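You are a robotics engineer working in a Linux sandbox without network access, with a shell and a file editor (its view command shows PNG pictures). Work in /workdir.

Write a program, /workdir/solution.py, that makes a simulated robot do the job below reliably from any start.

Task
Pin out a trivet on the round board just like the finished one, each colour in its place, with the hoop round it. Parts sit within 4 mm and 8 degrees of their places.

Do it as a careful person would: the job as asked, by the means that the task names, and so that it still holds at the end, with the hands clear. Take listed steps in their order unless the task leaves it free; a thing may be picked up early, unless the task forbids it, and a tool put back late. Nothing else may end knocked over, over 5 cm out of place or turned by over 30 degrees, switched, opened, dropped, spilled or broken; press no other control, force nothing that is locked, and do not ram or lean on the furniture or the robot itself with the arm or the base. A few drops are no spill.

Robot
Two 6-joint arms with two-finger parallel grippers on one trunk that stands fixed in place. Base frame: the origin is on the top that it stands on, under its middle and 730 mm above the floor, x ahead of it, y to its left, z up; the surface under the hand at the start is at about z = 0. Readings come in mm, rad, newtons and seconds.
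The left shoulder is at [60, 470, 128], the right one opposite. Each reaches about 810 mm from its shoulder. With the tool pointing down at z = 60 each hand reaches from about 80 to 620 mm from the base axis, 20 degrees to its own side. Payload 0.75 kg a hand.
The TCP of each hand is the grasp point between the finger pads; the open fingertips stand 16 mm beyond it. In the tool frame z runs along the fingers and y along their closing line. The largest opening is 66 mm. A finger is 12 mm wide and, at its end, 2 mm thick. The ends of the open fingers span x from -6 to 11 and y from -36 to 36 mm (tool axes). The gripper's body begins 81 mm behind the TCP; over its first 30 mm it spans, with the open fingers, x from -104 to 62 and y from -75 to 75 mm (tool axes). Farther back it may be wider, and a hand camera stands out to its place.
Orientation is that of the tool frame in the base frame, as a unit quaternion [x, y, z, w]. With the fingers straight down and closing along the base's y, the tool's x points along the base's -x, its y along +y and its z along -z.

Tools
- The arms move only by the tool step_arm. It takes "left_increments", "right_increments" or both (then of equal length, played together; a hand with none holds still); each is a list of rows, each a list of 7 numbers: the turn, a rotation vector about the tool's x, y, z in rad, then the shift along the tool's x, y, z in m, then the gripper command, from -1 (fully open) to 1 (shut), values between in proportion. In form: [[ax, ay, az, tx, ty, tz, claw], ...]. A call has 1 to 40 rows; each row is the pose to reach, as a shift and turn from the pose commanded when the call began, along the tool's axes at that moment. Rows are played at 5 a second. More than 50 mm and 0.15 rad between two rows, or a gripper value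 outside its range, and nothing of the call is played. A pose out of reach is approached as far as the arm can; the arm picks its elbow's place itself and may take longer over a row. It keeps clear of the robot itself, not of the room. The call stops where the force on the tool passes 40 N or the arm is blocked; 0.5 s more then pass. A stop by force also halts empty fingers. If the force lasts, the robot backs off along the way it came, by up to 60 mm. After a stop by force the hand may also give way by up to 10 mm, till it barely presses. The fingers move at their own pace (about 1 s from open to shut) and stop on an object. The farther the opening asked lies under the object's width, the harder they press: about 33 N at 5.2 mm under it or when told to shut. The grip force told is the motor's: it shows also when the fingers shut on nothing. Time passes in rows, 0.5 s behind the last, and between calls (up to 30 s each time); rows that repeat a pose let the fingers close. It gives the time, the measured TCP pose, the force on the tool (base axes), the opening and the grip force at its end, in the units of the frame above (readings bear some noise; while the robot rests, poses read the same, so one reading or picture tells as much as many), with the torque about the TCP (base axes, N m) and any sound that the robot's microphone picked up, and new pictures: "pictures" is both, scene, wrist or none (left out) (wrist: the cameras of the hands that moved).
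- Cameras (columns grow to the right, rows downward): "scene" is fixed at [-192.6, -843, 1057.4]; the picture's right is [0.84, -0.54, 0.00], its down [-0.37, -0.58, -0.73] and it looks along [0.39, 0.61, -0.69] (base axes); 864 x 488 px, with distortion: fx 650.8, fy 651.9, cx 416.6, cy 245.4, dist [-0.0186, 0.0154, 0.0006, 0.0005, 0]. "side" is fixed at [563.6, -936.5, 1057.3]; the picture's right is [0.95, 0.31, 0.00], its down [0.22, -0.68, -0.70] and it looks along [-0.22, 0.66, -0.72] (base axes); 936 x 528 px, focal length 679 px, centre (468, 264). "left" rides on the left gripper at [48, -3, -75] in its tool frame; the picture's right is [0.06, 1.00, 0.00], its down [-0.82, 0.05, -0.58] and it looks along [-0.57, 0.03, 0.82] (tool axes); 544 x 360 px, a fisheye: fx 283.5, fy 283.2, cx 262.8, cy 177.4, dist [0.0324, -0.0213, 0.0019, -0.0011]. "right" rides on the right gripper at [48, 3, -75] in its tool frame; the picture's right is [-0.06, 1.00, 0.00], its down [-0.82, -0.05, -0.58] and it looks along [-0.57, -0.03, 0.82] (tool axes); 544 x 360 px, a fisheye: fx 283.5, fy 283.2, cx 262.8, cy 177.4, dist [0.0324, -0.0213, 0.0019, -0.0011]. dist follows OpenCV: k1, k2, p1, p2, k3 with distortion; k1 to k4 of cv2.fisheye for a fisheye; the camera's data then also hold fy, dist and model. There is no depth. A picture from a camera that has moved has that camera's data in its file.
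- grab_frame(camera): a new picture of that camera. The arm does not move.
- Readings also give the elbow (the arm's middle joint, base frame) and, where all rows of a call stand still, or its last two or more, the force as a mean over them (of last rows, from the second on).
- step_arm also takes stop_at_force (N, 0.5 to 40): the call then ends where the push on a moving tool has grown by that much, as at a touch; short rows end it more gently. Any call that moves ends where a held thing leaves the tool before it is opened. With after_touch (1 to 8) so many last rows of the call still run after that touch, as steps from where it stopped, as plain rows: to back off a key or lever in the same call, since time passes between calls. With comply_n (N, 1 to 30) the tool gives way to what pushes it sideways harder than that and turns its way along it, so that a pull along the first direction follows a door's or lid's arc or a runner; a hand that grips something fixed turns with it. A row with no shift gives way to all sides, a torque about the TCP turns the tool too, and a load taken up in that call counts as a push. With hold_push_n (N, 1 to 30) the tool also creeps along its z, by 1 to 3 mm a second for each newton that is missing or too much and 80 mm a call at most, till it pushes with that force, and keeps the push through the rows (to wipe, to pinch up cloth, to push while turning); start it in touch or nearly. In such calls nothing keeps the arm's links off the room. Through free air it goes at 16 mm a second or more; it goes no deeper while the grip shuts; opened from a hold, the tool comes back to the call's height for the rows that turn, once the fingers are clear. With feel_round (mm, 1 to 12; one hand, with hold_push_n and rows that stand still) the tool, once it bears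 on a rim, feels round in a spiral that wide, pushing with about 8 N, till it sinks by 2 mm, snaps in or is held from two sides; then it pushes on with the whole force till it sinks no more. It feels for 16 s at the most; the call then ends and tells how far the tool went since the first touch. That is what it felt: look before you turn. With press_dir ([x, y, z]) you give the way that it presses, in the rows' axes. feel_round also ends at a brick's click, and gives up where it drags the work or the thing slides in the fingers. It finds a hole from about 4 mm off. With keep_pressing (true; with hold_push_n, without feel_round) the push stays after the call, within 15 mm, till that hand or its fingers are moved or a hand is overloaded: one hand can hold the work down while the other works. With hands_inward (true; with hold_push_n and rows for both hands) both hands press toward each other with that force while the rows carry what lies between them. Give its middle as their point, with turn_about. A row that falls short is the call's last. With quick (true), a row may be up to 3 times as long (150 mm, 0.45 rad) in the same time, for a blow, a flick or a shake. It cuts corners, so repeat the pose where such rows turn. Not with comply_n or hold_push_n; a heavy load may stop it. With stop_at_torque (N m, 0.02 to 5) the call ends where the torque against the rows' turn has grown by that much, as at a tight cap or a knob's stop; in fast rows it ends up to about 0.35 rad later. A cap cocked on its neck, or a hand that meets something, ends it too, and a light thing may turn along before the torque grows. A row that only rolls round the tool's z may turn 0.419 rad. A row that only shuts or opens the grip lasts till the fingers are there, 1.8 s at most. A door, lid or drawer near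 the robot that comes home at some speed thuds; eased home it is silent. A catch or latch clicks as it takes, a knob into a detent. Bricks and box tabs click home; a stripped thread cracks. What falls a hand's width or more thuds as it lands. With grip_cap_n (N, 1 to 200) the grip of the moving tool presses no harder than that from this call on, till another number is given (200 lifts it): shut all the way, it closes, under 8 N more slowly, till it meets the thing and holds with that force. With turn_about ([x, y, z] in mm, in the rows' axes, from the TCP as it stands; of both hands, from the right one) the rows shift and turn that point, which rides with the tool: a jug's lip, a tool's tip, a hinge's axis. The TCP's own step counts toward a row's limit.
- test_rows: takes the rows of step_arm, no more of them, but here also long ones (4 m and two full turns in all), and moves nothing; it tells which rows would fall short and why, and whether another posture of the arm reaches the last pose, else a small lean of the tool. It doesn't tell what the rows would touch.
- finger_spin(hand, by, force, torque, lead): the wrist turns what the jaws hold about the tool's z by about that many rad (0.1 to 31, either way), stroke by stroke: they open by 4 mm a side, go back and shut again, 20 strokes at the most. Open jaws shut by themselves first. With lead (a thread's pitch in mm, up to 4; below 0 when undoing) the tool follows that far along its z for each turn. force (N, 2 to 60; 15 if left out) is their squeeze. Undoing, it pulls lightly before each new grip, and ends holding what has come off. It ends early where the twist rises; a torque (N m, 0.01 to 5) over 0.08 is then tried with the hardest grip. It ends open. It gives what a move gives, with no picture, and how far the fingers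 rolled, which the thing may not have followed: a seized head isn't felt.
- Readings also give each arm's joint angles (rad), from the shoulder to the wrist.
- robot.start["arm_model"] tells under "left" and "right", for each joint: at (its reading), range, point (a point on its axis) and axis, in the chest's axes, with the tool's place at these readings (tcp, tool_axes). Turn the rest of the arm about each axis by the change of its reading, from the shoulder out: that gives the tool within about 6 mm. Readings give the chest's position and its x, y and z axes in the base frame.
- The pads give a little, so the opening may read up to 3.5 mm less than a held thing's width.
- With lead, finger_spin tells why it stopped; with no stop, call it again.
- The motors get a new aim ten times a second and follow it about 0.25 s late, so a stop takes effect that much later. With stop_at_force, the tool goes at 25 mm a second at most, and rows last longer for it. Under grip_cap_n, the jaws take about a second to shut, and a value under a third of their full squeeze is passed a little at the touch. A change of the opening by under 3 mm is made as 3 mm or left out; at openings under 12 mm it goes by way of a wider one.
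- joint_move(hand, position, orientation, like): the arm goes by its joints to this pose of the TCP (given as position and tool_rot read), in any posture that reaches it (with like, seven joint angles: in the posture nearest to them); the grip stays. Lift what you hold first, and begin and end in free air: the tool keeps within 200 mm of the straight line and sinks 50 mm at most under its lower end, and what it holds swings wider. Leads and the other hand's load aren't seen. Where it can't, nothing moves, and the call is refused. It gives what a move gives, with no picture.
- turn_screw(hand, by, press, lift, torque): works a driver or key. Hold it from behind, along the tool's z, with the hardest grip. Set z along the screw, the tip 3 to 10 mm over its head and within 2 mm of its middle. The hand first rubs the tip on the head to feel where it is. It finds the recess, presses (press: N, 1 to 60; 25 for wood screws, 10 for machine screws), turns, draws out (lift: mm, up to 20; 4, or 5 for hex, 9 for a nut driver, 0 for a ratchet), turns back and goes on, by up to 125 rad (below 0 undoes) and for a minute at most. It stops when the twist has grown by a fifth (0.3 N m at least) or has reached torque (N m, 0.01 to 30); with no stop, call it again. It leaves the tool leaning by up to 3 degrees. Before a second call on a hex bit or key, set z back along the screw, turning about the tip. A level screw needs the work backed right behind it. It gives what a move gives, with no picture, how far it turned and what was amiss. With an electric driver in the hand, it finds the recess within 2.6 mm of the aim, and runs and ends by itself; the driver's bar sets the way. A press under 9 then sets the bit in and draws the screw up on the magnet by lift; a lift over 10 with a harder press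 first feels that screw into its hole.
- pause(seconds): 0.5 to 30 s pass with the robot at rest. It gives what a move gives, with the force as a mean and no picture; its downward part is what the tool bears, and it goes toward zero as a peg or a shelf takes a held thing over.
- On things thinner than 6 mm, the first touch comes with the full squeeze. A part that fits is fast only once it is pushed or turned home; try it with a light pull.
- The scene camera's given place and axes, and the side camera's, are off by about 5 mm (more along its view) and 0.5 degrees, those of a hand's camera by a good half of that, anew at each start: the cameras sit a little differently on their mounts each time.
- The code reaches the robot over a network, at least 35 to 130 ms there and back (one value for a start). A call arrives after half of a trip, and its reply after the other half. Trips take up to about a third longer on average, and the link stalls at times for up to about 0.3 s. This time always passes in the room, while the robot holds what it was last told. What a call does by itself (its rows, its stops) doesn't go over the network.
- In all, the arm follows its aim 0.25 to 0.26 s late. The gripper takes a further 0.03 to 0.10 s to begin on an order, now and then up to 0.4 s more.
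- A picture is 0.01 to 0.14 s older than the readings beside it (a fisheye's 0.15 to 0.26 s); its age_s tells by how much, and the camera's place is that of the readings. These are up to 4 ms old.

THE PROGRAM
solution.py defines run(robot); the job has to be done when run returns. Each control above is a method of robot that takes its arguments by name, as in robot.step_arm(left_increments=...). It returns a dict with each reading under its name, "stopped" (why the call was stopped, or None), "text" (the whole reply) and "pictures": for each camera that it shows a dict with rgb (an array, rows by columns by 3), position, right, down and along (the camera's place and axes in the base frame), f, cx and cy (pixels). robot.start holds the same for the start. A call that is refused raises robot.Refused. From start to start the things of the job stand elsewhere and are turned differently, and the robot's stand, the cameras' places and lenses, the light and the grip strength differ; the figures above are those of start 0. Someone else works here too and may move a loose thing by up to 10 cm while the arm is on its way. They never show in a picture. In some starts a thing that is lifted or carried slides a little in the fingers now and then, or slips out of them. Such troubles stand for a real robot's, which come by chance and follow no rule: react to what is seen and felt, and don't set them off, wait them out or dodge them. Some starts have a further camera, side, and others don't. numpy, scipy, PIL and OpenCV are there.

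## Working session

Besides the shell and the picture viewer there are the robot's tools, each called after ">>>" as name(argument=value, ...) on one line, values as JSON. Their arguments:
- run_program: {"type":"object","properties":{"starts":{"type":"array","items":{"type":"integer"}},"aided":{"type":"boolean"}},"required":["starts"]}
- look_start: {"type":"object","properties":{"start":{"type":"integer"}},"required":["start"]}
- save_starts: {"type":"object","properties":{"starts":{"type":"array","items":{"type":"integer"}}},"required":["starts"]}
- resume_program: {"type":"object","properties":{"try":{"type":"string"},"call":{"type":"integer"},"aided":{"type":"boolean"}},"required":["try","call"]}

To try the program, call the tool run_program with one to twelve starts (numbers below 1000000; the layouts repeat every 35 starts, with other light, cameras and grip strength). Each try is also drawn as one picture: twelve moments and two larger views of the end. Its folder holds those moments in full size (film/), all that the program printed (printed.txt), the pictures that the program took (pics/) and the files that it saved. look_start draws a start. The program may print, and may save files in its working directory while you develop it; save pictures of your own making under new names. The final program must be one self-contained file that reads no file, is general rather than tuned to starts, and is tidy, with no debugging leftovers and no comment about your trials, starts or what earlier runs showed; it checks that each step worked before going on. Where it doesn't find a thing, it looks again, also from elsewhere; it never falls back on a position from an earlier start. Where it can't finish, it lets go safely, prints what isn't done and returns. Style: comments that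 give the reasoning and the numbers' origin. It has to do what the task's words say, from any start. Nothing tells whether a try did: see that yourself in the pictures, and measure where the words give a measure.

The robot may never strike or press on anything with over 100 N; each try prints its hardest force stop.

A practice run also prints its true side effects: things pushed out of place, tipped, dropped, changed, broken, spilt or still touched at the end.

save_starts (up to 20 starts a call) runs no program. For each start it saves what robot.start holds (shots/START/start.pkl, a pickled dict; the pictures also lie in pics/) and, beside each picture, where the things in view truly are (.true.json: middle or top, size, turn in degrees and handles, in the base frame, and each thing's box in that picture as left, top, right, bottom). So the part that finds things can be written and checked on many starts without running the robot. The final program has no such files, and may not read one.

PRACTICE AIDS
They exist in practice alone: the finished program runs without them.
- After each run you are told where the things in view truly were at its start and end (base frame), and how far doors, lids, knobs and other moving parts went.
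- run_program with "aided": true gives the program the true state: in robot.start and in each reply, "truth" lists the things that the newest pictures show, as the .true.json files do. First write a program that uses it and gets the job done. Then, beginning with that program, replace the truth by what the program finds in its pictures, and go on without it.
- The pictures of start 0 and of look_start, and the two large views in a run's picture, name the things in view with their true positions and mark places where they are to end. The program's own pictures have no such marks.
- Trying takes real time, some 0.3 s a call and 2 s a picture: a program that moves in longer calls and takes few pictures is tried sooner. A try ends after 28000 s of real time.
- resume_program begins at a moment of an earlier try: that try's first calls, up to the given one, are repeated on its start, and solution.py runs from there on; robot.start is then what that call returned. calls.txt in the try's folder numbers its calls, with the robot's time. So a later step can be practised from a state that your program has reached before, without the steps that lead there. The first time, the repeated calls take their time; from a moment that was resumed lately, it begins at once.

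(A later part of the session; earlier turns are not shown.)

```bash
cd /workdir; cat src/p4_parts.py
```

```text
# ---------------------------------------------------------------- rosettes, beads and the hoop

class Kind:
    """A kind of part, as a solid of revolution; profile holds (radius, height) of the upper half of its section."""

    def __init__(self, name, roughness, sure, profile):
        self.name, self.roughness, self.sure = name, roughness, sure
        self.section = np.array([(r, side * z) for r, z in profile for side in (-1, 1)])
        self.radius, self.half = self.section.max(0)
        self.surface = np.vstack([ring(r, z, 72) for r, z in self.section])


# Sections fitted to the outlines in hand camera pictures; the weave makes the outline ripple by the roughness.
ROSETTE = Kind("rosette", 0.35, 0.72, [(27.6, 0.8), (26.9, 2.2), (25.3, 3)])
BEAD = Kind("bead", 0.1, 0.85, [(9.5, 0), (9.5, 2), (9.4, 3.5), (9.05, 4.9), (8.3, 6.1), (7.3, 7.1), (6, 7.5)])
HOOP = Kind("hoop", 0.2, 0.62, [(87, 5.5), (87.8, 7), (89.5, 7.5), (91.2, 7), (92, 5.5)])
BORE_RADIUS, BORE_MOUTH = 2.6, 6.85     # where a bead's bore begins to look dark
HOOP_WALL, HOOP_STRIPES = 89.5, 54      # the radius of the middle of the hoop's wall, and its light stripes


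def opponent(rgb):
    """Lightness and two colour differences; these count double, as shadows change them least."""
    r, g, b = np.moveaxis(rgb, -1, 0)
    return np.stack([(r + g + b) / 3, 1.5 * (r - b), 2 * g - r - b], -1)


def doubt(shift, turn, lever=(0, 0, 0)):
    """The covariance of a pose that may be off by so much along and about each axis; it lies at lever from the pivot."""
    root = np.diag(np.r_[np.ones(3) * shift, np.ones(3) * turn])
    root[:3, 3:] = np.cross(root[3:, 3:], lever).T
    return root @ root.T


class Part:
    """A part's middle and axis, with the covariance of their shift and turn."""

    def __init__(self, kind, colour, centre, axis=UP, covariance=None):
        self.kind, self.colour, self.centre, self.axis = kind, colour, np.array(centre, float), unit(axis)
        self.covariance = doubt(1, 0.02) if covariance is None else covariance
        # Of the last fit: the share of the outline that was visible, the share of that which lay on an edge,
        # how many pixels it was swollen, and how dark a bead's bore showed.
        self.seen = self.match = self.swell = self.bore = 0.0

    def __str__(self):
        return f"{self.colour} {self.kind.name}"

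    def placed(self, p, R):
        """This part, given in the frame (p, R), in the outer frame."""
        both = np.kron(np.eye(2), R)
        return Part(self.kind, self.colour, p + R @ self.centre, R @ self.axis, both @ self.covariance @ both.T)

    def within(self, p, R):
        return self.placed(-R.T @ p, R.T)

    def alike(self, other):
        return self.kind is other.kind and self.colour == other.colour

    def near(self, other, view):
        """Whether the two could be one and the same part; along the view's line of sight that is hard to tell."""
        way, sight = other.centre - self.centre, unit(self.centre - view.p)
        return self.kind is other.kind and norm(np.cross(way, sight)) < 0.5 * self.kind.radius + 4 and norm(way) < 40

    def bulk(self):
        return self.points(self.kind.surface[::3])

    def tilt(self):
        return np.arccos(min(1.0, abs(self.axis[2])))

    def angle_to(self, other):
        return np.arccos(min(1.0, abs(self.axis @ other.axis)))

    def points(self, local):
        return self.centre + local @ turn_between(UP, self.axis).T

    def outline(self, view):
        """Points of the part that lie on its outline in this view, and for each a direction out of the part."""
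        if self.kind is HOOP:
            out = ring(1, 0, 120)
            P = self.points(out[:, None] * HOOP.section[:, :1] + UP * HOOP.section[:, 1:])
            across = unit(np.cross(self.points(np.cross(UP, out)) - self.centre, P.mean(1) - view.p))
            extent, rows = ((P - view.p) * across[:, None]).sum(2), np.arange(len(P))
            return np.vstack([P[rows, extent.argmax(1)], P[rows, extent.argmin(1)]]), np.vstack([across, -across])
        P = self.points(self.kind.surface)
        Q = (P - view.p) @ turn_between(UP, unit(self.centre - view.p))
        flat = (1000 * Q[:, :2] / np.maximum(Q[:, 2:], 1)).astype(np.float32)
        hull = cv2.convexHull(flat, returnPoints=False).ravel()
        hull = np.r_[hull, hull[0]]
        # The points are spread evenly, so that the share of them on an edge is a share of the outline's length.
        length = np.r_[0, np.cumsum(norm(np.diff(flat[hull], axis=0)))]
        P = np.column_stack([np.interp(np.arange(72) * length[-1] / 72, length, x) for x in P[hull].T])
        across = unit(np.cross(np.roll(P, 1, 0) - np.roll(P, -1, 0), P - view.p))
        return P, across * np.sign((across * (P - self.centre)).sum())

    def edge_marks(self, view, image, reach):
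        """The outline's points with the pixels and normals of the picture's edges, up to reach pixels away."""
        P, across = self.outline(view)
        uv = view.project(P)
        tangent = unit(view.project(P + 0.1 * np.cross(across, unit(P - view.p))) - uv)
        normal = tangent[:, ::-1] * [1, -1]
        normal *= np.sign(((view.project(P + 0.1 * across) - uv) * normal).sum(1))[:, None]
        line = uv[:, None] + normal[:, None] * np.arange(-reach - 1, reach + 4.01, 0.5)[:, None]
        colour = np.mean([sample(image, line + k * tangent[:, None]) for k in (-1, 0, 1)], 0)
        change = norm(opponent(colour[:, 4:] - colour[:, :-4]))
        # The outline has an even ground outside it, which the edges within the weave have not.
        edge = change[:, :-6] - 0.6 * np.nan_to_num(np.maximum(change[:, 6:] - 8, 0))
        level = 20 + 0.15 * np.nan_to_num(colour[:, 2:-8].mean(2))
        strength = np.nan_to_num(np.tanh(np.maximum(edge, 0) / level))
        # First the whole outline is shifted and swollen to where it meets most edges; then each point looks round it.
        steps = np.arange(-reach, reach + 0.1, max(1, reach / 8))
        trials = np.array(list(itertools.product(steps, steps, steps[np.abs(steps) <= reach / 3])))
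        offset = trials[:, :2] @ normal.T + trials[:, 2:]
        index = np.clip((offset + reach) * 2, 0, 4 * reach).round().astype(int)
        votes = (strength[np.arange(len(P)), index] * (np.abs(offset) <= reach)).sum(1) - 0.5 * norm(trials) / reach
        near = np.exp(-0.5 * ((np.arange(4 * reach + 1) / 2 - reach - offset[votes.argmax(), :, None]) / (1.5 + reach / 4)) ** 2)
        k = np.clip((np.nan_to_num(edge) * near).argmax(1), 1, 4 * reach - 1)
        rows = np.arange(len(P))
        around = change[rows[:, None], k[:, None] + [-1, 0, 1]]
        visible = np.isfinite(change[:, 2 * reach - 2:2 * reach + 3]).all(1)
        good = np.isfinite(around).all(1) & (strength[rows, k] > 0.25)
        at = k + peaks(np.nan_to_num(around))[0] - 1
        return P[good], (uv + normal * (at / 2 - reach)[:, None])[good], normal[good], visible

    def bore_mark(self, view, reach):
        """The mouth of a bead's bore with the pixel and contrast of the dark spot that matches it; None if none shows."""
        facing = self.axis * np.sign(self.axis @ (view.p - self.centre))
        mouth = self.centre + facing * BORE_MOUTH
        squarely = facing @ unit(view.p - mouth)
        if squarely < 0.35:
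            return None
        uv = view.project(mouth)
        rim = view.project(mouth + ring(BORE_RADIUS, 0) @ turn_between(UP, facing).T) - uv
        spots = uv + np.stack(np.meshgrid(*[np.arange(-reach, reach + 0.1, 0.5)] * 2), -1)
        light = np.log(view.visible() + 10)
        inside, outside = (sample(light, spots[:, :, None] + rim * k) for k in (0.7, 1.35))
        # Within 10 degrees of its axis the camera looks through the bore, and anything may show there.
        change = np.abs(outside - inside) if squarely > 0.985 else outside - inside
        contrast = np.nan_to_num(np.sort(change.mean(-1), -1)[..., :9].mean(-1))
        if contrast.max() < 0.07:
            return None
        weight = np.maximum(contrast - 0.8 * contrast.max(), 0)
        return mouth, (spots * weight[..., None]).sum((0, 1)) / weight.sum(), contrast.max()

    def fit(self, view, slack, reaches=(8, 3, 2), swell=None):
        """The part refitted to this view; slack is the covariance of what may have changed since the last one.

        Blur, glare and the weave swell the outline by some pixels; swell gives them where they are known.
        """
        image, x = view.visible(), np.zeros(7)
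        root = np.linalg.cholesky(self.covariance + slack + doubt(1e-3, 1e-5))
        rough = np.hypot(0.45, self.kind.roughness * view.f[0] / norm(self.centre - view.p))
        swell, leeway = (0.0, rough) if swell is None else (swell, 0.25)
        part = self
        for reach in reaches:
            P, seen, normal, visible = part.edge_marks(view, image, reach)
            edges = len(P)
            bore = part.bore_mark(view, reach + 2) if self.kind is BEAD and reach <= 4 else None
            if bore:
                P, seen, normal = (np.vstack(pair) for pair in zip((P, seen, normal), point_mark(*bore[:2], 2.0)))
            arms = (P - part.centre) @ rot(root[3:] @ x[:6])

            def misfit(x):
                step = root @ x[:6]
                error = ((view.project(self.centre + step[:3] + arms @ rot(step[3:]).T) - seen) * normal).sum(1)
                error[:edges] += swell + leeway * x[6]
                return np.r_[error, x]      # neighbouring marks err alike, so each counts as good to 1 px only

            x, information, error = solve(misfit, x, 0.7, 3)
            step = root @ x[:6]
            part = Part(self.kind, self.colour, self.centre + step[:3], rot(step[3:]) @ self.axis,
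                        root @ np.linalg.inv(information)[:6, :6] @ root.T)
        part.seen, part.swell = visible.mean(), swell + leeway * x[6]
        part.match = min(1.0, np.exp(-0.5 * (error[:edges] / (0.3 + 0.6 * rough)) ** 2).sum() / max(visible.sum(), 12))
        # A bead's outline suits several tilts and only its dark bore tells which. That has to show if the bead
        # faces the camera, unless the camera looks right through it.
        facing = abs(part.axis @ unit(view.p - part.centre))
        if bore and norm(error[edges:edges + 2]) < 2.5:
            part.bore = bore[2]
        elif self.kind is BEAD:
            part.match *= 0.7 if 0.55 < facing < 0.96 else 0.86
        # Seen edge on, a rosette would match any straight edge.
        if self.kind is ROSETTE and facing < 0.3:
            part.match *= 0.5
        return part

    def study(self, views):
        """The pose that suits all these views best; it is tried upright first, then tilted every way."""
        tilts = {BEAD: (35, 65, 90), ROSETTE: (18, 36, 55), HOOP: (7, 14)}[self.kind]
        axes = [self.axis] + [UP * np.cos(tilt * DEG) + way for tilt in tilts for way in ring(np.sin(tilt * DEG), 0, 8)]
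        best = None
        for axis in axes:
            part, matches = Part(self.kind, self.colour, self.centre, axis, doubt([4, 4, 8], tilts[0] * DEG / 2)), []
            for view in views:
                part = part.fit(view, doubt(0.7, 0.005), (18, 7, 3, 2))
                matches.append(part.match)
            # A part lies on something, between the table and the pins' tips; one view tells heights to about 8 mm.
            lowest = part.bulk()[:, 2].min()
            part.match = np.mean(matches) / 2 + min(matches) / 2 - max(0, -8 - lowest, lowest - 40) / 50
            if best is None or part.match > best.match + 0.02:
                best = part
            if best.match > self.kind.sure:
                break
        return best

    def gone(self, view):
        """Whether this view has a good sight of the part's place and shows no such outline there."""
        way = self.centre - view.p
        if norm(way) > 380 or unit(way)[2] > -0.7 or not np.isfinite(sample(view.rgb, view.project(self.centre[None]))).all():
            return False
        part = self.fit(view, doubt(4, 0.05), (10, 3, 2))
        return part.seen > 0.75 and part.match < 0.3

    def told(self, rows, values, sigmas):
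        """The part, given that these rows of its pose (shift, then turn) have to change by values, give or take."""
        gain = self.covariance[:, rows] @ np.linalg.inv(self.covariance[np.ix_(rows, rows)] + np.diag(np.square(sigmas)))
        step = gain @ values
        part = Part(self.kind, self.colour, self.centre + step[:3], rot(step[3:]) @ self.axis,
                    self.covariance - gain @ self.covariance[rows])
        part.match, part.swell = self.match, self.swell
        return part

    def colour_seen(self, view):
        """The colour that this view shows in the part's place; None if no part has it, or if it is not one all over."""
        facing = unit(view.p - self.centre)
        if self.kind is HOOP:
            # In step with the stripes, the logarithm of the lightness swings by 0.3 to 0.5; on other things by 0.05.
            wall = self.points(ring(HOOP_WALL, 4 * np.sign(self.axis @ facing), 720))
            light = np.log(sample(view.visible(0.4), view.project(wall)).sum(1) + 60).reshape(12, -1)
            wave = np.exp(2j * np.pi * HOOP_STRIPES * np.arange(60) / 720)
            swing = 2 * np.abs(((light - light.mean(1, keepdims=True)) * wave).mean(1))
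            return "striped" if (swing > 0.12).sum() > max(2, np.isfinite(swing).sum() / 2) else None
        if self.kind is BEAD:
            P = self.centre + np.stack([ring(r, 0, 24) for r in (4.5, 6, 7.5)], 1) @ turn_between(UP, facing).T
        else:
            P = self.points(np.stack([ring(r, np.sign(self.axis @ facing) * 3, 48) for r in (14, 17, 20, 23)], 1))
        # What is overexposed counts as white, whatever tint the gains have given it.
        rgb = np.minimum(sample(view.visible(0.4), view.project(P)), view.white) + 3
        # Each picture has an exposure of its own, so lightness is taken against the picture's bright parts.
        rgb /= np.percentile(view.rgb[::4, ::4].mean(2), 85)
        whole, *sectors = (colour_name(self.kind, some.reshape(-1, 3)) for some in [rgb, *np.split(rgb, 6)])
        # A cream bead is smooth, unlike the weave: its lightness changes little from one sample to the next.
        change = np.abs(np.diff(np.log(rgb.sum(2)), axis=0))
        if self.kind is BEAD and whole == "cream" and (change > 0.2).sum() > 0.22 * np.isfinite(change).sum():
            return None
        shown = np.isfinite(rgb[..., 0]).reshape(6, -1).mean(1) > 1 / 3
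        return whole if sectors.count(whole) > (0.45 if self.kind is BEAD else 0.7) * shown.sum() else None


def colour_name(kind, rgb):
    """The colour of a part of this kind that shows these pixels; None if there is none such, or too few show.

    As logarithms against green, (red, blue) measure (-0.43, -0.32) on green and (0.04, -0.11) on cream beads,
    (0.08, -0.19) on cream, (0.07, -0.05) on black and (0.9, -0.15) on red rosettes, (0.2, -0.38) on wood
    and (-0.16, 0.13) on the table. Glare takes the red one to (0.2, 0), but makes it light as well.
    """
    shown = np.isfinite(rgb[:, 0])
    if shown.mean() <= 1 / 3:
        return None
    dark, light, bright = np.log(np.percentile(rgb[shown].mean(1), [20, 50, 80]))
    red, _, blue = np.log(np.median(rgb[shown] / rgb[shown, 1:2], 0))
    if kind is BEAD:
        if red < -0.22 and blue < -0.12:
            return "green"
        return "cream" if -0.08 < red < 0.2 and blue > -0.3 and light > -0.7 else None
    if red < -0.05 or blue < -0.3:
        return None
    if red + blue > 0.12 - 0.15 * min(light, 0):
        return "red"
    # Glare can make the black one light or speckled, but not yellow.
    if bright - dark > max(0.42, 1.1 + 4 * blue):
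        return "striped"
    return "black" if light - 5 * blue < 0.2 else "cream"


def on_table(P):
    """Whether places lie on the robot's table; the next table has hoops and bands that are no part of the job."""
    return (P[..., 0] > -90) & (P[..., 0] < 740) & (np.abs(P[..., 1]) < 570)


def spot_discs(view, kind, height):
    """Guesses at parts of this kind: discs of its size that have more of a part's colour than all round them."""
    r, g, b = np.moveaxis(np.log(view.visible(0.7) + 20), -1, 0)
    pale = np.minimum(np.minimum(r, g), b)
    uv = np.stack(np.meshgrid(*[np.arange(0.0, n, 2) for n in pale.shape[::-1]]), -1)
    centres = view.at_height(uv, height)
    sight = unit(centres - view.p)
    u = unit(np.cross(sight, UP + 1e-6))
    sideways, upright, flat = (view.project(centres + e) - uv for e in (u, np.cross(u, sight), np.cross(u, UP)))

    def circle(image, radius, other, middle=uv):
        """The image's values, least first, on a circle round each pixel; sideways and other span its plane."""
        x, y, _ = ring(1, 0, 16).T[..., None]
        offsets = (sideways[:, :, None] * x + other[:, :, None] * y) * np.atleast_3d(radius)[..., None]
        values = sample(image, (middle[:, :, None] + offsets).reshape(len(uv), -1, 2))
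        return np.sort(values.reshape(*offsets.shape[:3], -1), 2)

    # A bead looks round from all sides; a rosette is taken to lie flat.
    if kind is BEAD:
        creamy = np.minimum(g - np.nanmedian(g) + 0.6, 0) - 1.5 * np.hypot(r - g - 0.05, b - g + 0.11)
        # Where wood meets table their colours mix to cream, in a line that is too thin to last through this.
        creamy = cv2.morphologyEx(np.nan_to_num(creamy, nan=-1), cv2.MORPH_OPEN, np.ones((3, 3), np.uint8))
        image, other = np.dstack([1.5 * (g - np.maximum(r, b)), pale, creamy]), upright
    else:
        busy = cv2.GaussianBlur(np.nan_to_num(stripes(view)), (0, 0), 2)
        image, other = np.dstack([r - g, 2 * pale, -np.maximum(r, b), busy]), flat
    inside = circle(image, 0.7 * kind.radius, other)
    outside = -circle(-image, 1.1 * kind.radius + 1.5 + 2 / norm(sideways), other)
    contrast = np.nan_to_num(inside[:, :, 2:7].mean(2) - outside[:, :, 1:3].mean(2)).max(-1)
    if kind is BEAD:
        # On pale wood in glare only the bore tells; unlike a brass pin it is as dark in red as in blue.
        mouth, image = view.project(centres + BORE_MOUTH * UP), np.dstack([1.4 * r - 0.4 * b, creamy])
        face, bore = circle(image, 4.8, flat, mouth), circle(image, 1.3, flat, mouth)
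        darker, uneven = face[:, :, 1, 0] - bore[:, :, 12, 0], face[:, :, 13, 0] - face[:, :, 1, 0]
        contrast = np.fmax(contrast, (darker - 0.7 * uneven) * (face[:, :, 8, 1] > -0.2))
    usable = np.isfinite(outside[:, :, 10, 0]) & (sight[..., 2] < -0.6) & on_table(centres) & (norm(other) > 0.45)
    score = cv2.GaussianBlur((contrast * usable).clip(0).astype(np.float32), (0, 0), 0.6)
    found = []
    while score.max() > (0.1 if kind is BEAD else 0.15) and len(found) < 16:
        best = np.unravel_index(score.argmax(), score.shape)
        near = norm(centres - centres[best]) < 1.5 * kind.radius
        weight = np.maximum(score - 0.5 * score[best], 0) * near
        found.append(Part(kind, None, np.tensordot(weight, centres, 2) / weight.sum()))
        score[near] = 0
    return found


def stripes(view):
    """1 where light and dark lie close together, as on the hoop, and 0 on even ground."""
    light, window = np.log(cv2.GaussianBlur(view.rgb.sum(2), (0, 0), 0.6) + 60), np.ones((5, 5), np.uint8)
    image = np.clip((cv2.dilate(light, window) - cv2.erode(light, window) - 0.15) / 0.55, 0, 1)
    image[view.hidden > 0] = np.nan
    return image


def spot_hoop(view, height):
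    """A guess at the hoop, if there is one: the best ring of stripes that has its size and even ground round it."""
    cell = 3.0
    x, y = np.meshgrid(np.arange(-90, 740, cell), np.arange(-600, 600, cell), indexing="ij")
    grid = np.dstack([x, y, np.full(x.shape, height)])
    busy = sample(stripes(view), view.project(grid))
    shown = (np.isfinite(busy) & (unit(grid - view.p)[..., 2] < -0.45)).astype(np.float32)
    r = np.hypot(*np.meshgrid(*[np.arange(-40, 41) * cell] * 2))

    def mean_on(radius):
        band = (np.abs(r - radius) < cell).astype(np.float32)
        total, share = (cv2.filter2D(image, -1, band / band.sum(), borderType=cv2.BORDER_CONSTANT)
                        for image in (np.nan_to_num(busy) * shown, shown))
        return total / np.maximum(share, 0.6)

    score = mean_on(HOOP.radius - 2.5) - mean_on(HOOP.radius + 16)
    best = np.unravel_index(score.argmax(), score.shape)
    return [Part(HOOP, None, grid[best])] if score[best] > 0.35 else []
```

```bash
cd /workdir; cat src/p6_bench.py
```

```text
# ---------------------------------------------------------------- getting about and looking

# (radius, top) of the robot's mast and of an arm's foot as the fixed cameras show them, with 10 mm to spare.
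MAST, FOOT = [(60, 60), (50, 125), (35, 600)], [(113, 25), (75, 200)]
CRUISE = 58.0       # fingertips and load travel this high: 20 mm over the pins, and what slips out falls little
MARGINS = [-6, 0, 4, 8, 16, 28]     # grades of clearance; the first stands for none
SIGHT = unit([-0.36, 0, 0.93])      # from the hand camera past the fingertips, in tool axes
LOW_WOOD, LOW_PINS = 11.0, 21.0     # the height of the boards that the parts come on, and of the pins in the strip
# Views of the board that tell the joints' errors apart, the farthest first: yaw, tilt, roll (degrees), distance.
CALIBRATION_VIEWS = [(0, 0, 0, 210), (0, 30, -10, 170), (50, 10, 0, 140), (50, 30, 10, 110),
                     (15, -10, 0, 110), (0, 10, -10, 85), (-30, 25, 0, 100), (-30, -5, 10, 150)]


def level(v):
    return v * np.array([1.0, 1.0, 0.0])


def find_way(arm, start, end, passable):
    """Postures from start to end, all of them passable; None if there seem to be none.

    Unless the direct swing will do, trees of random short moves grow from both ends till a swing joins them.
    """
    def clear(a, b):
        return b is not None and passable(b) and all(map(passable, arm.swing(a, b)))

    stops, trees, dice = [start, end] * clear(start, end), ([[start]], [[end]]), np.random.default_rng(0)
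    for k in range(600):
        if stops:
            for skipped in range(len(stops) - 2, 0, -1):
                if clear(stops[skipped - 1], stops[skipped + 1]):
                    del stops[skipped]
            return [q for a, b in zip(stops, stops[1:]) for q in arm.swing(a, b)]
        own, other = trees[k % 2], trees[1 - k % 2]
        branch = own[dice.integers(len(own))]
        p, R = arm.forward(branch[-1])
        shift, turn = dice.normal(size=(2, 3)) * [[90, 90, 40], [0.15, 0.15, 0.6]] * dice.uniform(0.3, 1)
        q = arm.inverse(p + level(shift) + abs(shift[2]) * UP, rot(turn) @ R, branch[-1])
        if clear(branch[-1], q):
            own.append(branch + [q])
            rest = min(other, key=lambda rest: norm(rest[-1] - q))
            stops = (own[-1] + rest[::-1])[::-1 if k % 2 else 1] * clear(q, rest[-1])
    return None


class Bench:
    """The arms and all that they have seen of the table."""

    def __init__(self, robot):
        self.robot = robot
        self.arms = [Arm(robot, side) for side in ("left", "right")]
        self.posts = [(np.zeros(3), *post) for post in MAST] + [(level(arm.shoulder), *post) for arm in self.arms for post in FOOT]
        self.board = None
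        self.loose, self.seated, self.ruled_out, self.brass = [], [], [], []
        self.wood = np.full(Heights.SHAPE, np.nan)      # 1 where wood showed last, 0 where the table did
        self.map_room(None)

    def map_room(self, stand):
        self.stand, self.tall = stand, Heights()
        x, y = np.moveaxis(Heights.places(), -1, 0)
        self.tall.top[(x > 740) | (np.abs(y) > 590)] = 600      # the walls and the next table's things
        for post in self.posts:
            self.tall.post(*post)
        if stand:
            self.tall.add_stand(stand)

    def obstacles(self, target=None):
        """The heights of everything known but the target."""
        others, wood = self.seated + self.loose, self.wood > 0
        if target:
            others = [part for part in others if part.kind is not target.kind or norm(part.centre - target.centre) > 9]
            # A cream or striped part may itself have passed for wood; seen aslant, the hoop's wall spreads by 16 mm.
            off = norm(Heights.places() - target.centre[:2])
            wood &= np.abs(off - HOOP_WALL) > 16 if target.kind is HOOP else off > target.kind.radius + 4
        heights = Heights(np.maximum(self.tall.top, np.where(wood, LOW_WOOD, -1).astype(np.float32)))
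        for spot in self.brass:
            heights.post(spot, 1, LOW_PINS)
        heights.post(self.board.centre, BOARD_RADIUS, BOARD_HEIGHT)
        for pin in self.board.world(PINS):
            heights.post(pin, PIN_RADIUS + 0.5, BOARD_HEIGHT + PIN_HEIGHT)
        for part in others:
            heights.add_part(part)
        return heights

    # Getting about.

    @staticmethod
    def shape(load):
        return np.vstack([HAND, TIPS] + ([load.bulk()] if load else []))

    @staticmethod
    def shoulder_gap(arm, q):
        """The robot stops a hand that comes within 96 mm of its shoulder; the camera may come 26 mm closer."""
        p, R = arm.forward(q)
        return (norm(p + HAND @ R.T - arm.shoulder) + 26 * (HAND[:, 0] > 25)).min()

    def room(self, arm, q, shoulder_gap=103):
        """The grade of clearance between the tall things and the forearm, hand and load in this posture."""
        if self.shoulder_gap(arm, q) < shoulder_gap:
            return MARGINS[0]
        p, R = arm.forward(q)
        P = np.vstack([p + self.shape(arm.load) @ R.T, forearm_points(arm, q)])
        P[:, 2] = np.maximum(P[:, 2], 5)
        return next((margin for margin in MARGINS[:0:-1] if self.tall.gap(P, margin) > 3), MARGINS[0])

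    def rise(self, p, R, load):
        return CRUISE - p[2] - (self.shape(load) @ R[2]).min()

    def climb(self, arm, q):
        """The way up from this posture to cruising height; at full stretch it leans toward the shoulder."""
        p, R = arm.forward(q)
        rise = self.rise(p, R, arm.load)
        if rise < 2:
            return [q]
        for lean in (0, 0.5):
            path = arm.line(q, p + rise * (UP + lean * unit(level(arm.shoulder - p))), R)
            if path:
                return [q] + path
        raise Trouble(f"the {arm.side} arm cannot rise from there")

    @staticmethod
    def home(arm):
        """Beside the work, where the arm hides nothing from the fixed cameras and is out of the other's way."""
        return arm.posture(level(arm.shoulder) + [200, 0, 220], pointing(0))

    def route(self, arm, goal):
        """Up, across and down to the posture goal; None if there is no clear way."""
        up, down = self.climb(arm, arm.joints()), self.climb(arm, goal)[::-1]
        ends = [(arm.forward(q)[0], self.room(arm, q, 0)) for q in (up[-1], down[0])]
        gap = min(101, *(self.shoulder_gap(arm, q) - 1 for q in (up[-1], down[0])))

        def passable(q):
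            """High enough, hand down, and with the margin; toward its ends a way need be no clearer than they."""
            p, R = arm.forward(q)
            wanted = min(margin, *(room + 0.12 * norm(p - at) for at, room in ends))
            return (-300 < self.rise(p, R, arm.load) < 9 and R[2, 2] < -0.55 and arm.allows(q, 0) and
                    self.shoulder_gap(arm, q) > gap and self.room(arm, q, 0) >= max(m for m in MARGINS if m <= wanted))

        for margin in (16, 8):
            across = find_way(arm, up[-1], down[0], passable)
            if across:
                return up[1:] + across + down[1:]
        return None

    def park(self, arm):
        if not arm.parked:
            arm.follow(self.route(arm, self.home(arm)))
            arm.parked = True
        if not arm.aim_known:
            arm.fix_aim()

    def travel(self, arm, goal):
        """Goes to the posture goal, with the other arm out of the way, and returns the view from there."""
        for other in self.arms:
            if other is not arm or not arm.aim_known:
                self.park(other)
        path = self.route(arm, goal)
        arm.parked = arm.parked and path is None
        return arm.follow(path, look=True)

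    # Looking.

    def viewpoint(self, arm, spot, R, distance):
        """The posture that shows the spot from so far off, if it is clear and nothing tall is in the line of sight."""
        q = arm.posture(spot - R @ (SIGHT * distance + arm.mount[0]), R)
        if q is None or self.rise(*arm.forward(q), None) > 10 or self.room(arm, q) < 16:
            return None
        return q if self.tall.gap(spot - np.outer(np.arange(40, distance, 8), R @ SIGHT), 4) > 0 else None

    def views_of(self, spot, distance, turn=0.0):
        """Looks at the spot from the handiest side, then from others that differ from all before by 28 degrees."""
        def effort(option):
            arm, yaw, tilt = option
            return ((yaw - turn) / 70) ** 2 + (tilt / 22) ** 2 + 0.6 * arm.parked + ((norm(spot - arm.shoulder) - 350) / 250) ** 2

        options, sights = list(itertools.product(self.arms, range(-120, 121, 30), (-25, -10, 5, 20, 35))), []
        while options:
            options.sort(key=effort, reverse=True)
            arm, yaw, tilt = options.pop()
            R = pointing(bearing(spot - arm.shoulder) + yaw * DEG, tilt * DEG)
            if all(sight @ R @ SIGHT < np.cos(28 * DEG) for sight in sights):
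                q = self.viewpoint(arm, spot, R, distance)
                if q is not None and self.route(arm, q):
                    sights.append(R @ SIGHT)
                    arm.opening = FULL_OPENING
                    yield self.travel(arm, q)

    def by_board(self, view, parts=()):
        """The view with its camera placed by the board's rim, pins and screws, where these parts leave them open."""
        masked = view.copy()
        for part in [*self.seated, *self.loose, *parts]:
            if part.kind is not HOOP:
                masked.cover(part.bulk(), 3)
        # The calibrated arm is good to about 1 mm and 0.25 degrees here.
        placed = self.board.locate_camera(masked, (5, 3), (1, 0.25 * DEG))[0]
        placed.hidden = view.hidden
        return placed

    def notice(self, view):
        """Brings the loose parts and the map of wood up to date with this view, and returns the parts that it shows."""
        view = view.copy()
        view.cover(self.stand.outline(), 5)
        for centre, radius, top in self.posts:
            for z in np.arange(0, top, 40):
                view.cover(centre + np.vstack([ring(radius - 5, z), ring(radius - 5, min(z + 40, top))]))
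        # Parts lie on the table or on boards and pedestals up to 22 mm high.
        guesses = spot_discs(view, BEAD, 12) + spot_discs(view, ROSETTE, 18) + spot_hoop(view, HOOP.half)
        found = []
        for part in guesses:
            likely = part.kind is HOOP or part.colour_seen(view)
            if likely and not any(part.near(other, view) for other in self.seated + self.ruled_out):
                part = part.study([view])
                part.colour = part.colour_seen(view)
                sound = part.colour and part.match > part.kind.sure - 0.14 and part.seen > 0.5
                if sound and not any(part.near(other, view) for other in self.seated + found):
                    found.append(part)
        self.loose = [old for old in self.loose if not (any(old.near(new, view) for new in found) or old.gone(view))] + found
        for part in found + self.seated:
            view.cover(part.bulk(), 4)
        view.cover(self.board.centre + np.vstack([ring(BOARD_RADIUS, z, 36) for z in (0, -BOARD_HEIGHT)]), 3)
        cells = np.dstack([Heights.places(), np.full(Heights.SHAPE, LOW_WOOD - 2)])
        warm = warmth(sample(view.visible(), view.project(cells)))
        shown = np.isfinite(warm) & (unit(cells - view.p)[..., 2] < -0.65)
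        self.wood[shown] = warm[shown] > 0.07
        return found

    def survey(self, spot, turn=0.0, distance=330):
        for view in itertools.islice(self.views_of(level(spot), distance, turn), 1):
            self.notice(view)

    def inspect(self, hint):
        """The exact pose of a part that was last seen here, from two sides; None if it is not there."""
        self.loose = [part for part in self.loose if part is not hint]
        views, part = [], hint
        for view in itertools.islice(self.views_of(hint.centre, 300 if hint.kind is HOOP else 175), 3):
            if self.on_board(hint):
                view = self.by_board(view, [hint])
            same = [other for other in self.notice(view)
                    if other.alike(hint) and norm(other.centre - hint.centre) < 35 + 1.2 * hint.kind.radius]
            if same:
                part = min(same, key=lambda other: norm(other.centre - part.centre))
                self.loose.remove(part)
            views.append(view)
            if len(views) > 1:
                best = max((part.study(pair) for pair in itertools.combinations(views, 2)), key=lambda fit: fit.match)
                colours = list(filter(None, map(best.colour_seen, views)))
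                if best.match > hint.kind.sure - 0.22 and 2 * colours.count(hint.colour) >= len(colours) > 0:
                    self.brass = [spot for view in views for spot in self.brass_beside(best, view)]
                    return self.at_rest(best)
        self.ruled_out.append(part)
        return None

    def brass_beside(self, part, view):
        """Spots round a low part where a pin shows: green exceeds blue by 0.38 of their sum there, on wood by 0.22."""
        if part.kind is HOOP or self.on_board(part) or part.bulk()[:, 2].min() > LOW_WOOD + 4:
            return []
        view, reach = view.copy(), part.kind.radius + 22
        view.cover(part.bulk(), 1)
        spots = level(part.centre) + block((-reach, -reach, 0), (reach, reach, 0), 1) + UP * (LOW_WOOD + LOW_PINS) / 2
        _, green, blue = sample(view.visible(0.5), view.project(spots)).T
        return spots[(green - blue) / (green + blue + 20) > 0.29]

    def on_board(self, part):
        return norm(level(part.centre - self.board.centre)) < BOARD_RADIUS

    def at_rest(self, part):
        """A part that stands about upright at about the height of a known surface is taken to stand on it."""
        floors = [BOARD_HEIGHT, BOARD_HEIGHT + 2 * ROSETTE.half] if self.on_board(part) else [0, 10, 22]
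        drop = min((floor + part.kind.half - part.centre[2] for floor in floors), key=abs)
        if abs(drop) > 3.5 or part.tilt() > {BEAD: 14, ROSETTE: 6, HOOP: 2}[part.kind] * DEG:
            return part
        upright = rotvec(turn_between(part.axis, UP * np.sign(part.axis[2])))
        return part.told([2, 3, 4], [drop, *upright[:2]], [0.4, 0.003, 0.003])

    # Taking stock.

    def overviews(self):
        """The fixed cameras' pictures, then the hand cameras' from above the stand's top."""
        for camera in ("scene", "side"):
            if camera in self.robot.start["pictures"]:
                yield View(self.robot.grab_frame(camera=camera)["pictures"][camera])
        for tilt, arm, azimuth in itertools.product((15, 30), self.arms, (65, 40)):
            azimuth *= -np.sign(arm.shoulder[1]) * DEG
            yield self.travel(arm, arm.posture(level(arm.shoulder) + 330 * heading(azimuth) + 300 * UP, pointing(azimuth, tilt * DEG)))

    def find_board_and_stand(self):
        best = 0
        for view in self.overviews():
            if not self.stand:
                self.map_room(find_stand(view, 30))
            score, place = board_candidates(view)[0]
            if score > best:
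                best, self.board = score, Board(place)
            # The whole disc scores near 1, the square stock board near 0.5.
            if self.stand and best > 0.7:
                return
        if not self.stand or best < 0.55:
            raise Trouble("the finished trivet or the round board was not found")

    def calibrate(self, arm):
        """The motors' readings are off by degrees, so the arm learns its true pose from pictures of the empty board."""
        outward = -np.sign(arm.shoulder[1])
        for yaw, tilt, roll, distance in CALIBRATION_VIEWS:
            R = pointing(bearing(self.board.centre - arm.shoulder) - outward * yaw * DEG, tilt * DEG, roll * DEG)
            q = arm.posture(self.board.centre - R @ SIGHT * distance, R)
            # Without a first sight the hand may be some centimetres off, and stays well away.
            if q is None or self.room(arm, q) < 16 or (distance < 140 and not arm.sights) or not self.route(arm, q):
                continue
            view, board = self.travel(arm, q), Board(self.board.centre, self.board.yaw)
            if not arm.sights:
                board.centre = min((place for _, place in board_candidates(view)), key=lambda place: norm(place - board.centre))
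            view, _ = board.locate_camera(view, (25, 15), (15, 3 * DEG))
            board.yaw += board.turn_seen(view)
            view, spots = board.locate_camera(view, (10, 5, 3, 3), (15, 5 * DEG))
            if spots >= 6:
                arm.sights.append(Sight(view, board))
                calibrate(self.arms, self.board)
        if len(arm.sights) < 3:
            raise Trouble(f"the {arm.side} hand's camera did not make out the board's pins")

    def read_sample(self):
        """The colour on each pin of the finished trivet, once it has won by two votes among the views from its front."""
        votes = [collections.Counter() for _ in PINS]
        arms = sorted(self.arms, key=lambda arm: arm.parked)
        for distance, arm, yaw, tilt in itertools.product((260, 320, 210), arms, (0, 20, -20, 40, -40), (30, 15, 40)):
            R = pointing(self.stand.yaw + yaw * DEG, tilt * DEG)
            q = self.viewpoint(arm, self.stand.middle + 40 * self.stand.R[:, 2], R, distance)
            if q is None or not self.route(arm, q):
                continue
            view = self.travel(arm, q)
            stand = find_stand(view, 8)
            if stand:
                self.map_room(stand)
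                for vote, colour in zip(votes, stand.pattern(view)):
                    vote.update([colour] if colour else [])
                if all(vote and 2 * max(vote.values()) - sum(vote.values()) >= 2 for vote in votes):
                    return [max(vote, key=vote.get) for vote in votes]
        raise Trouble("the finished trivet's colours could not be read")
```

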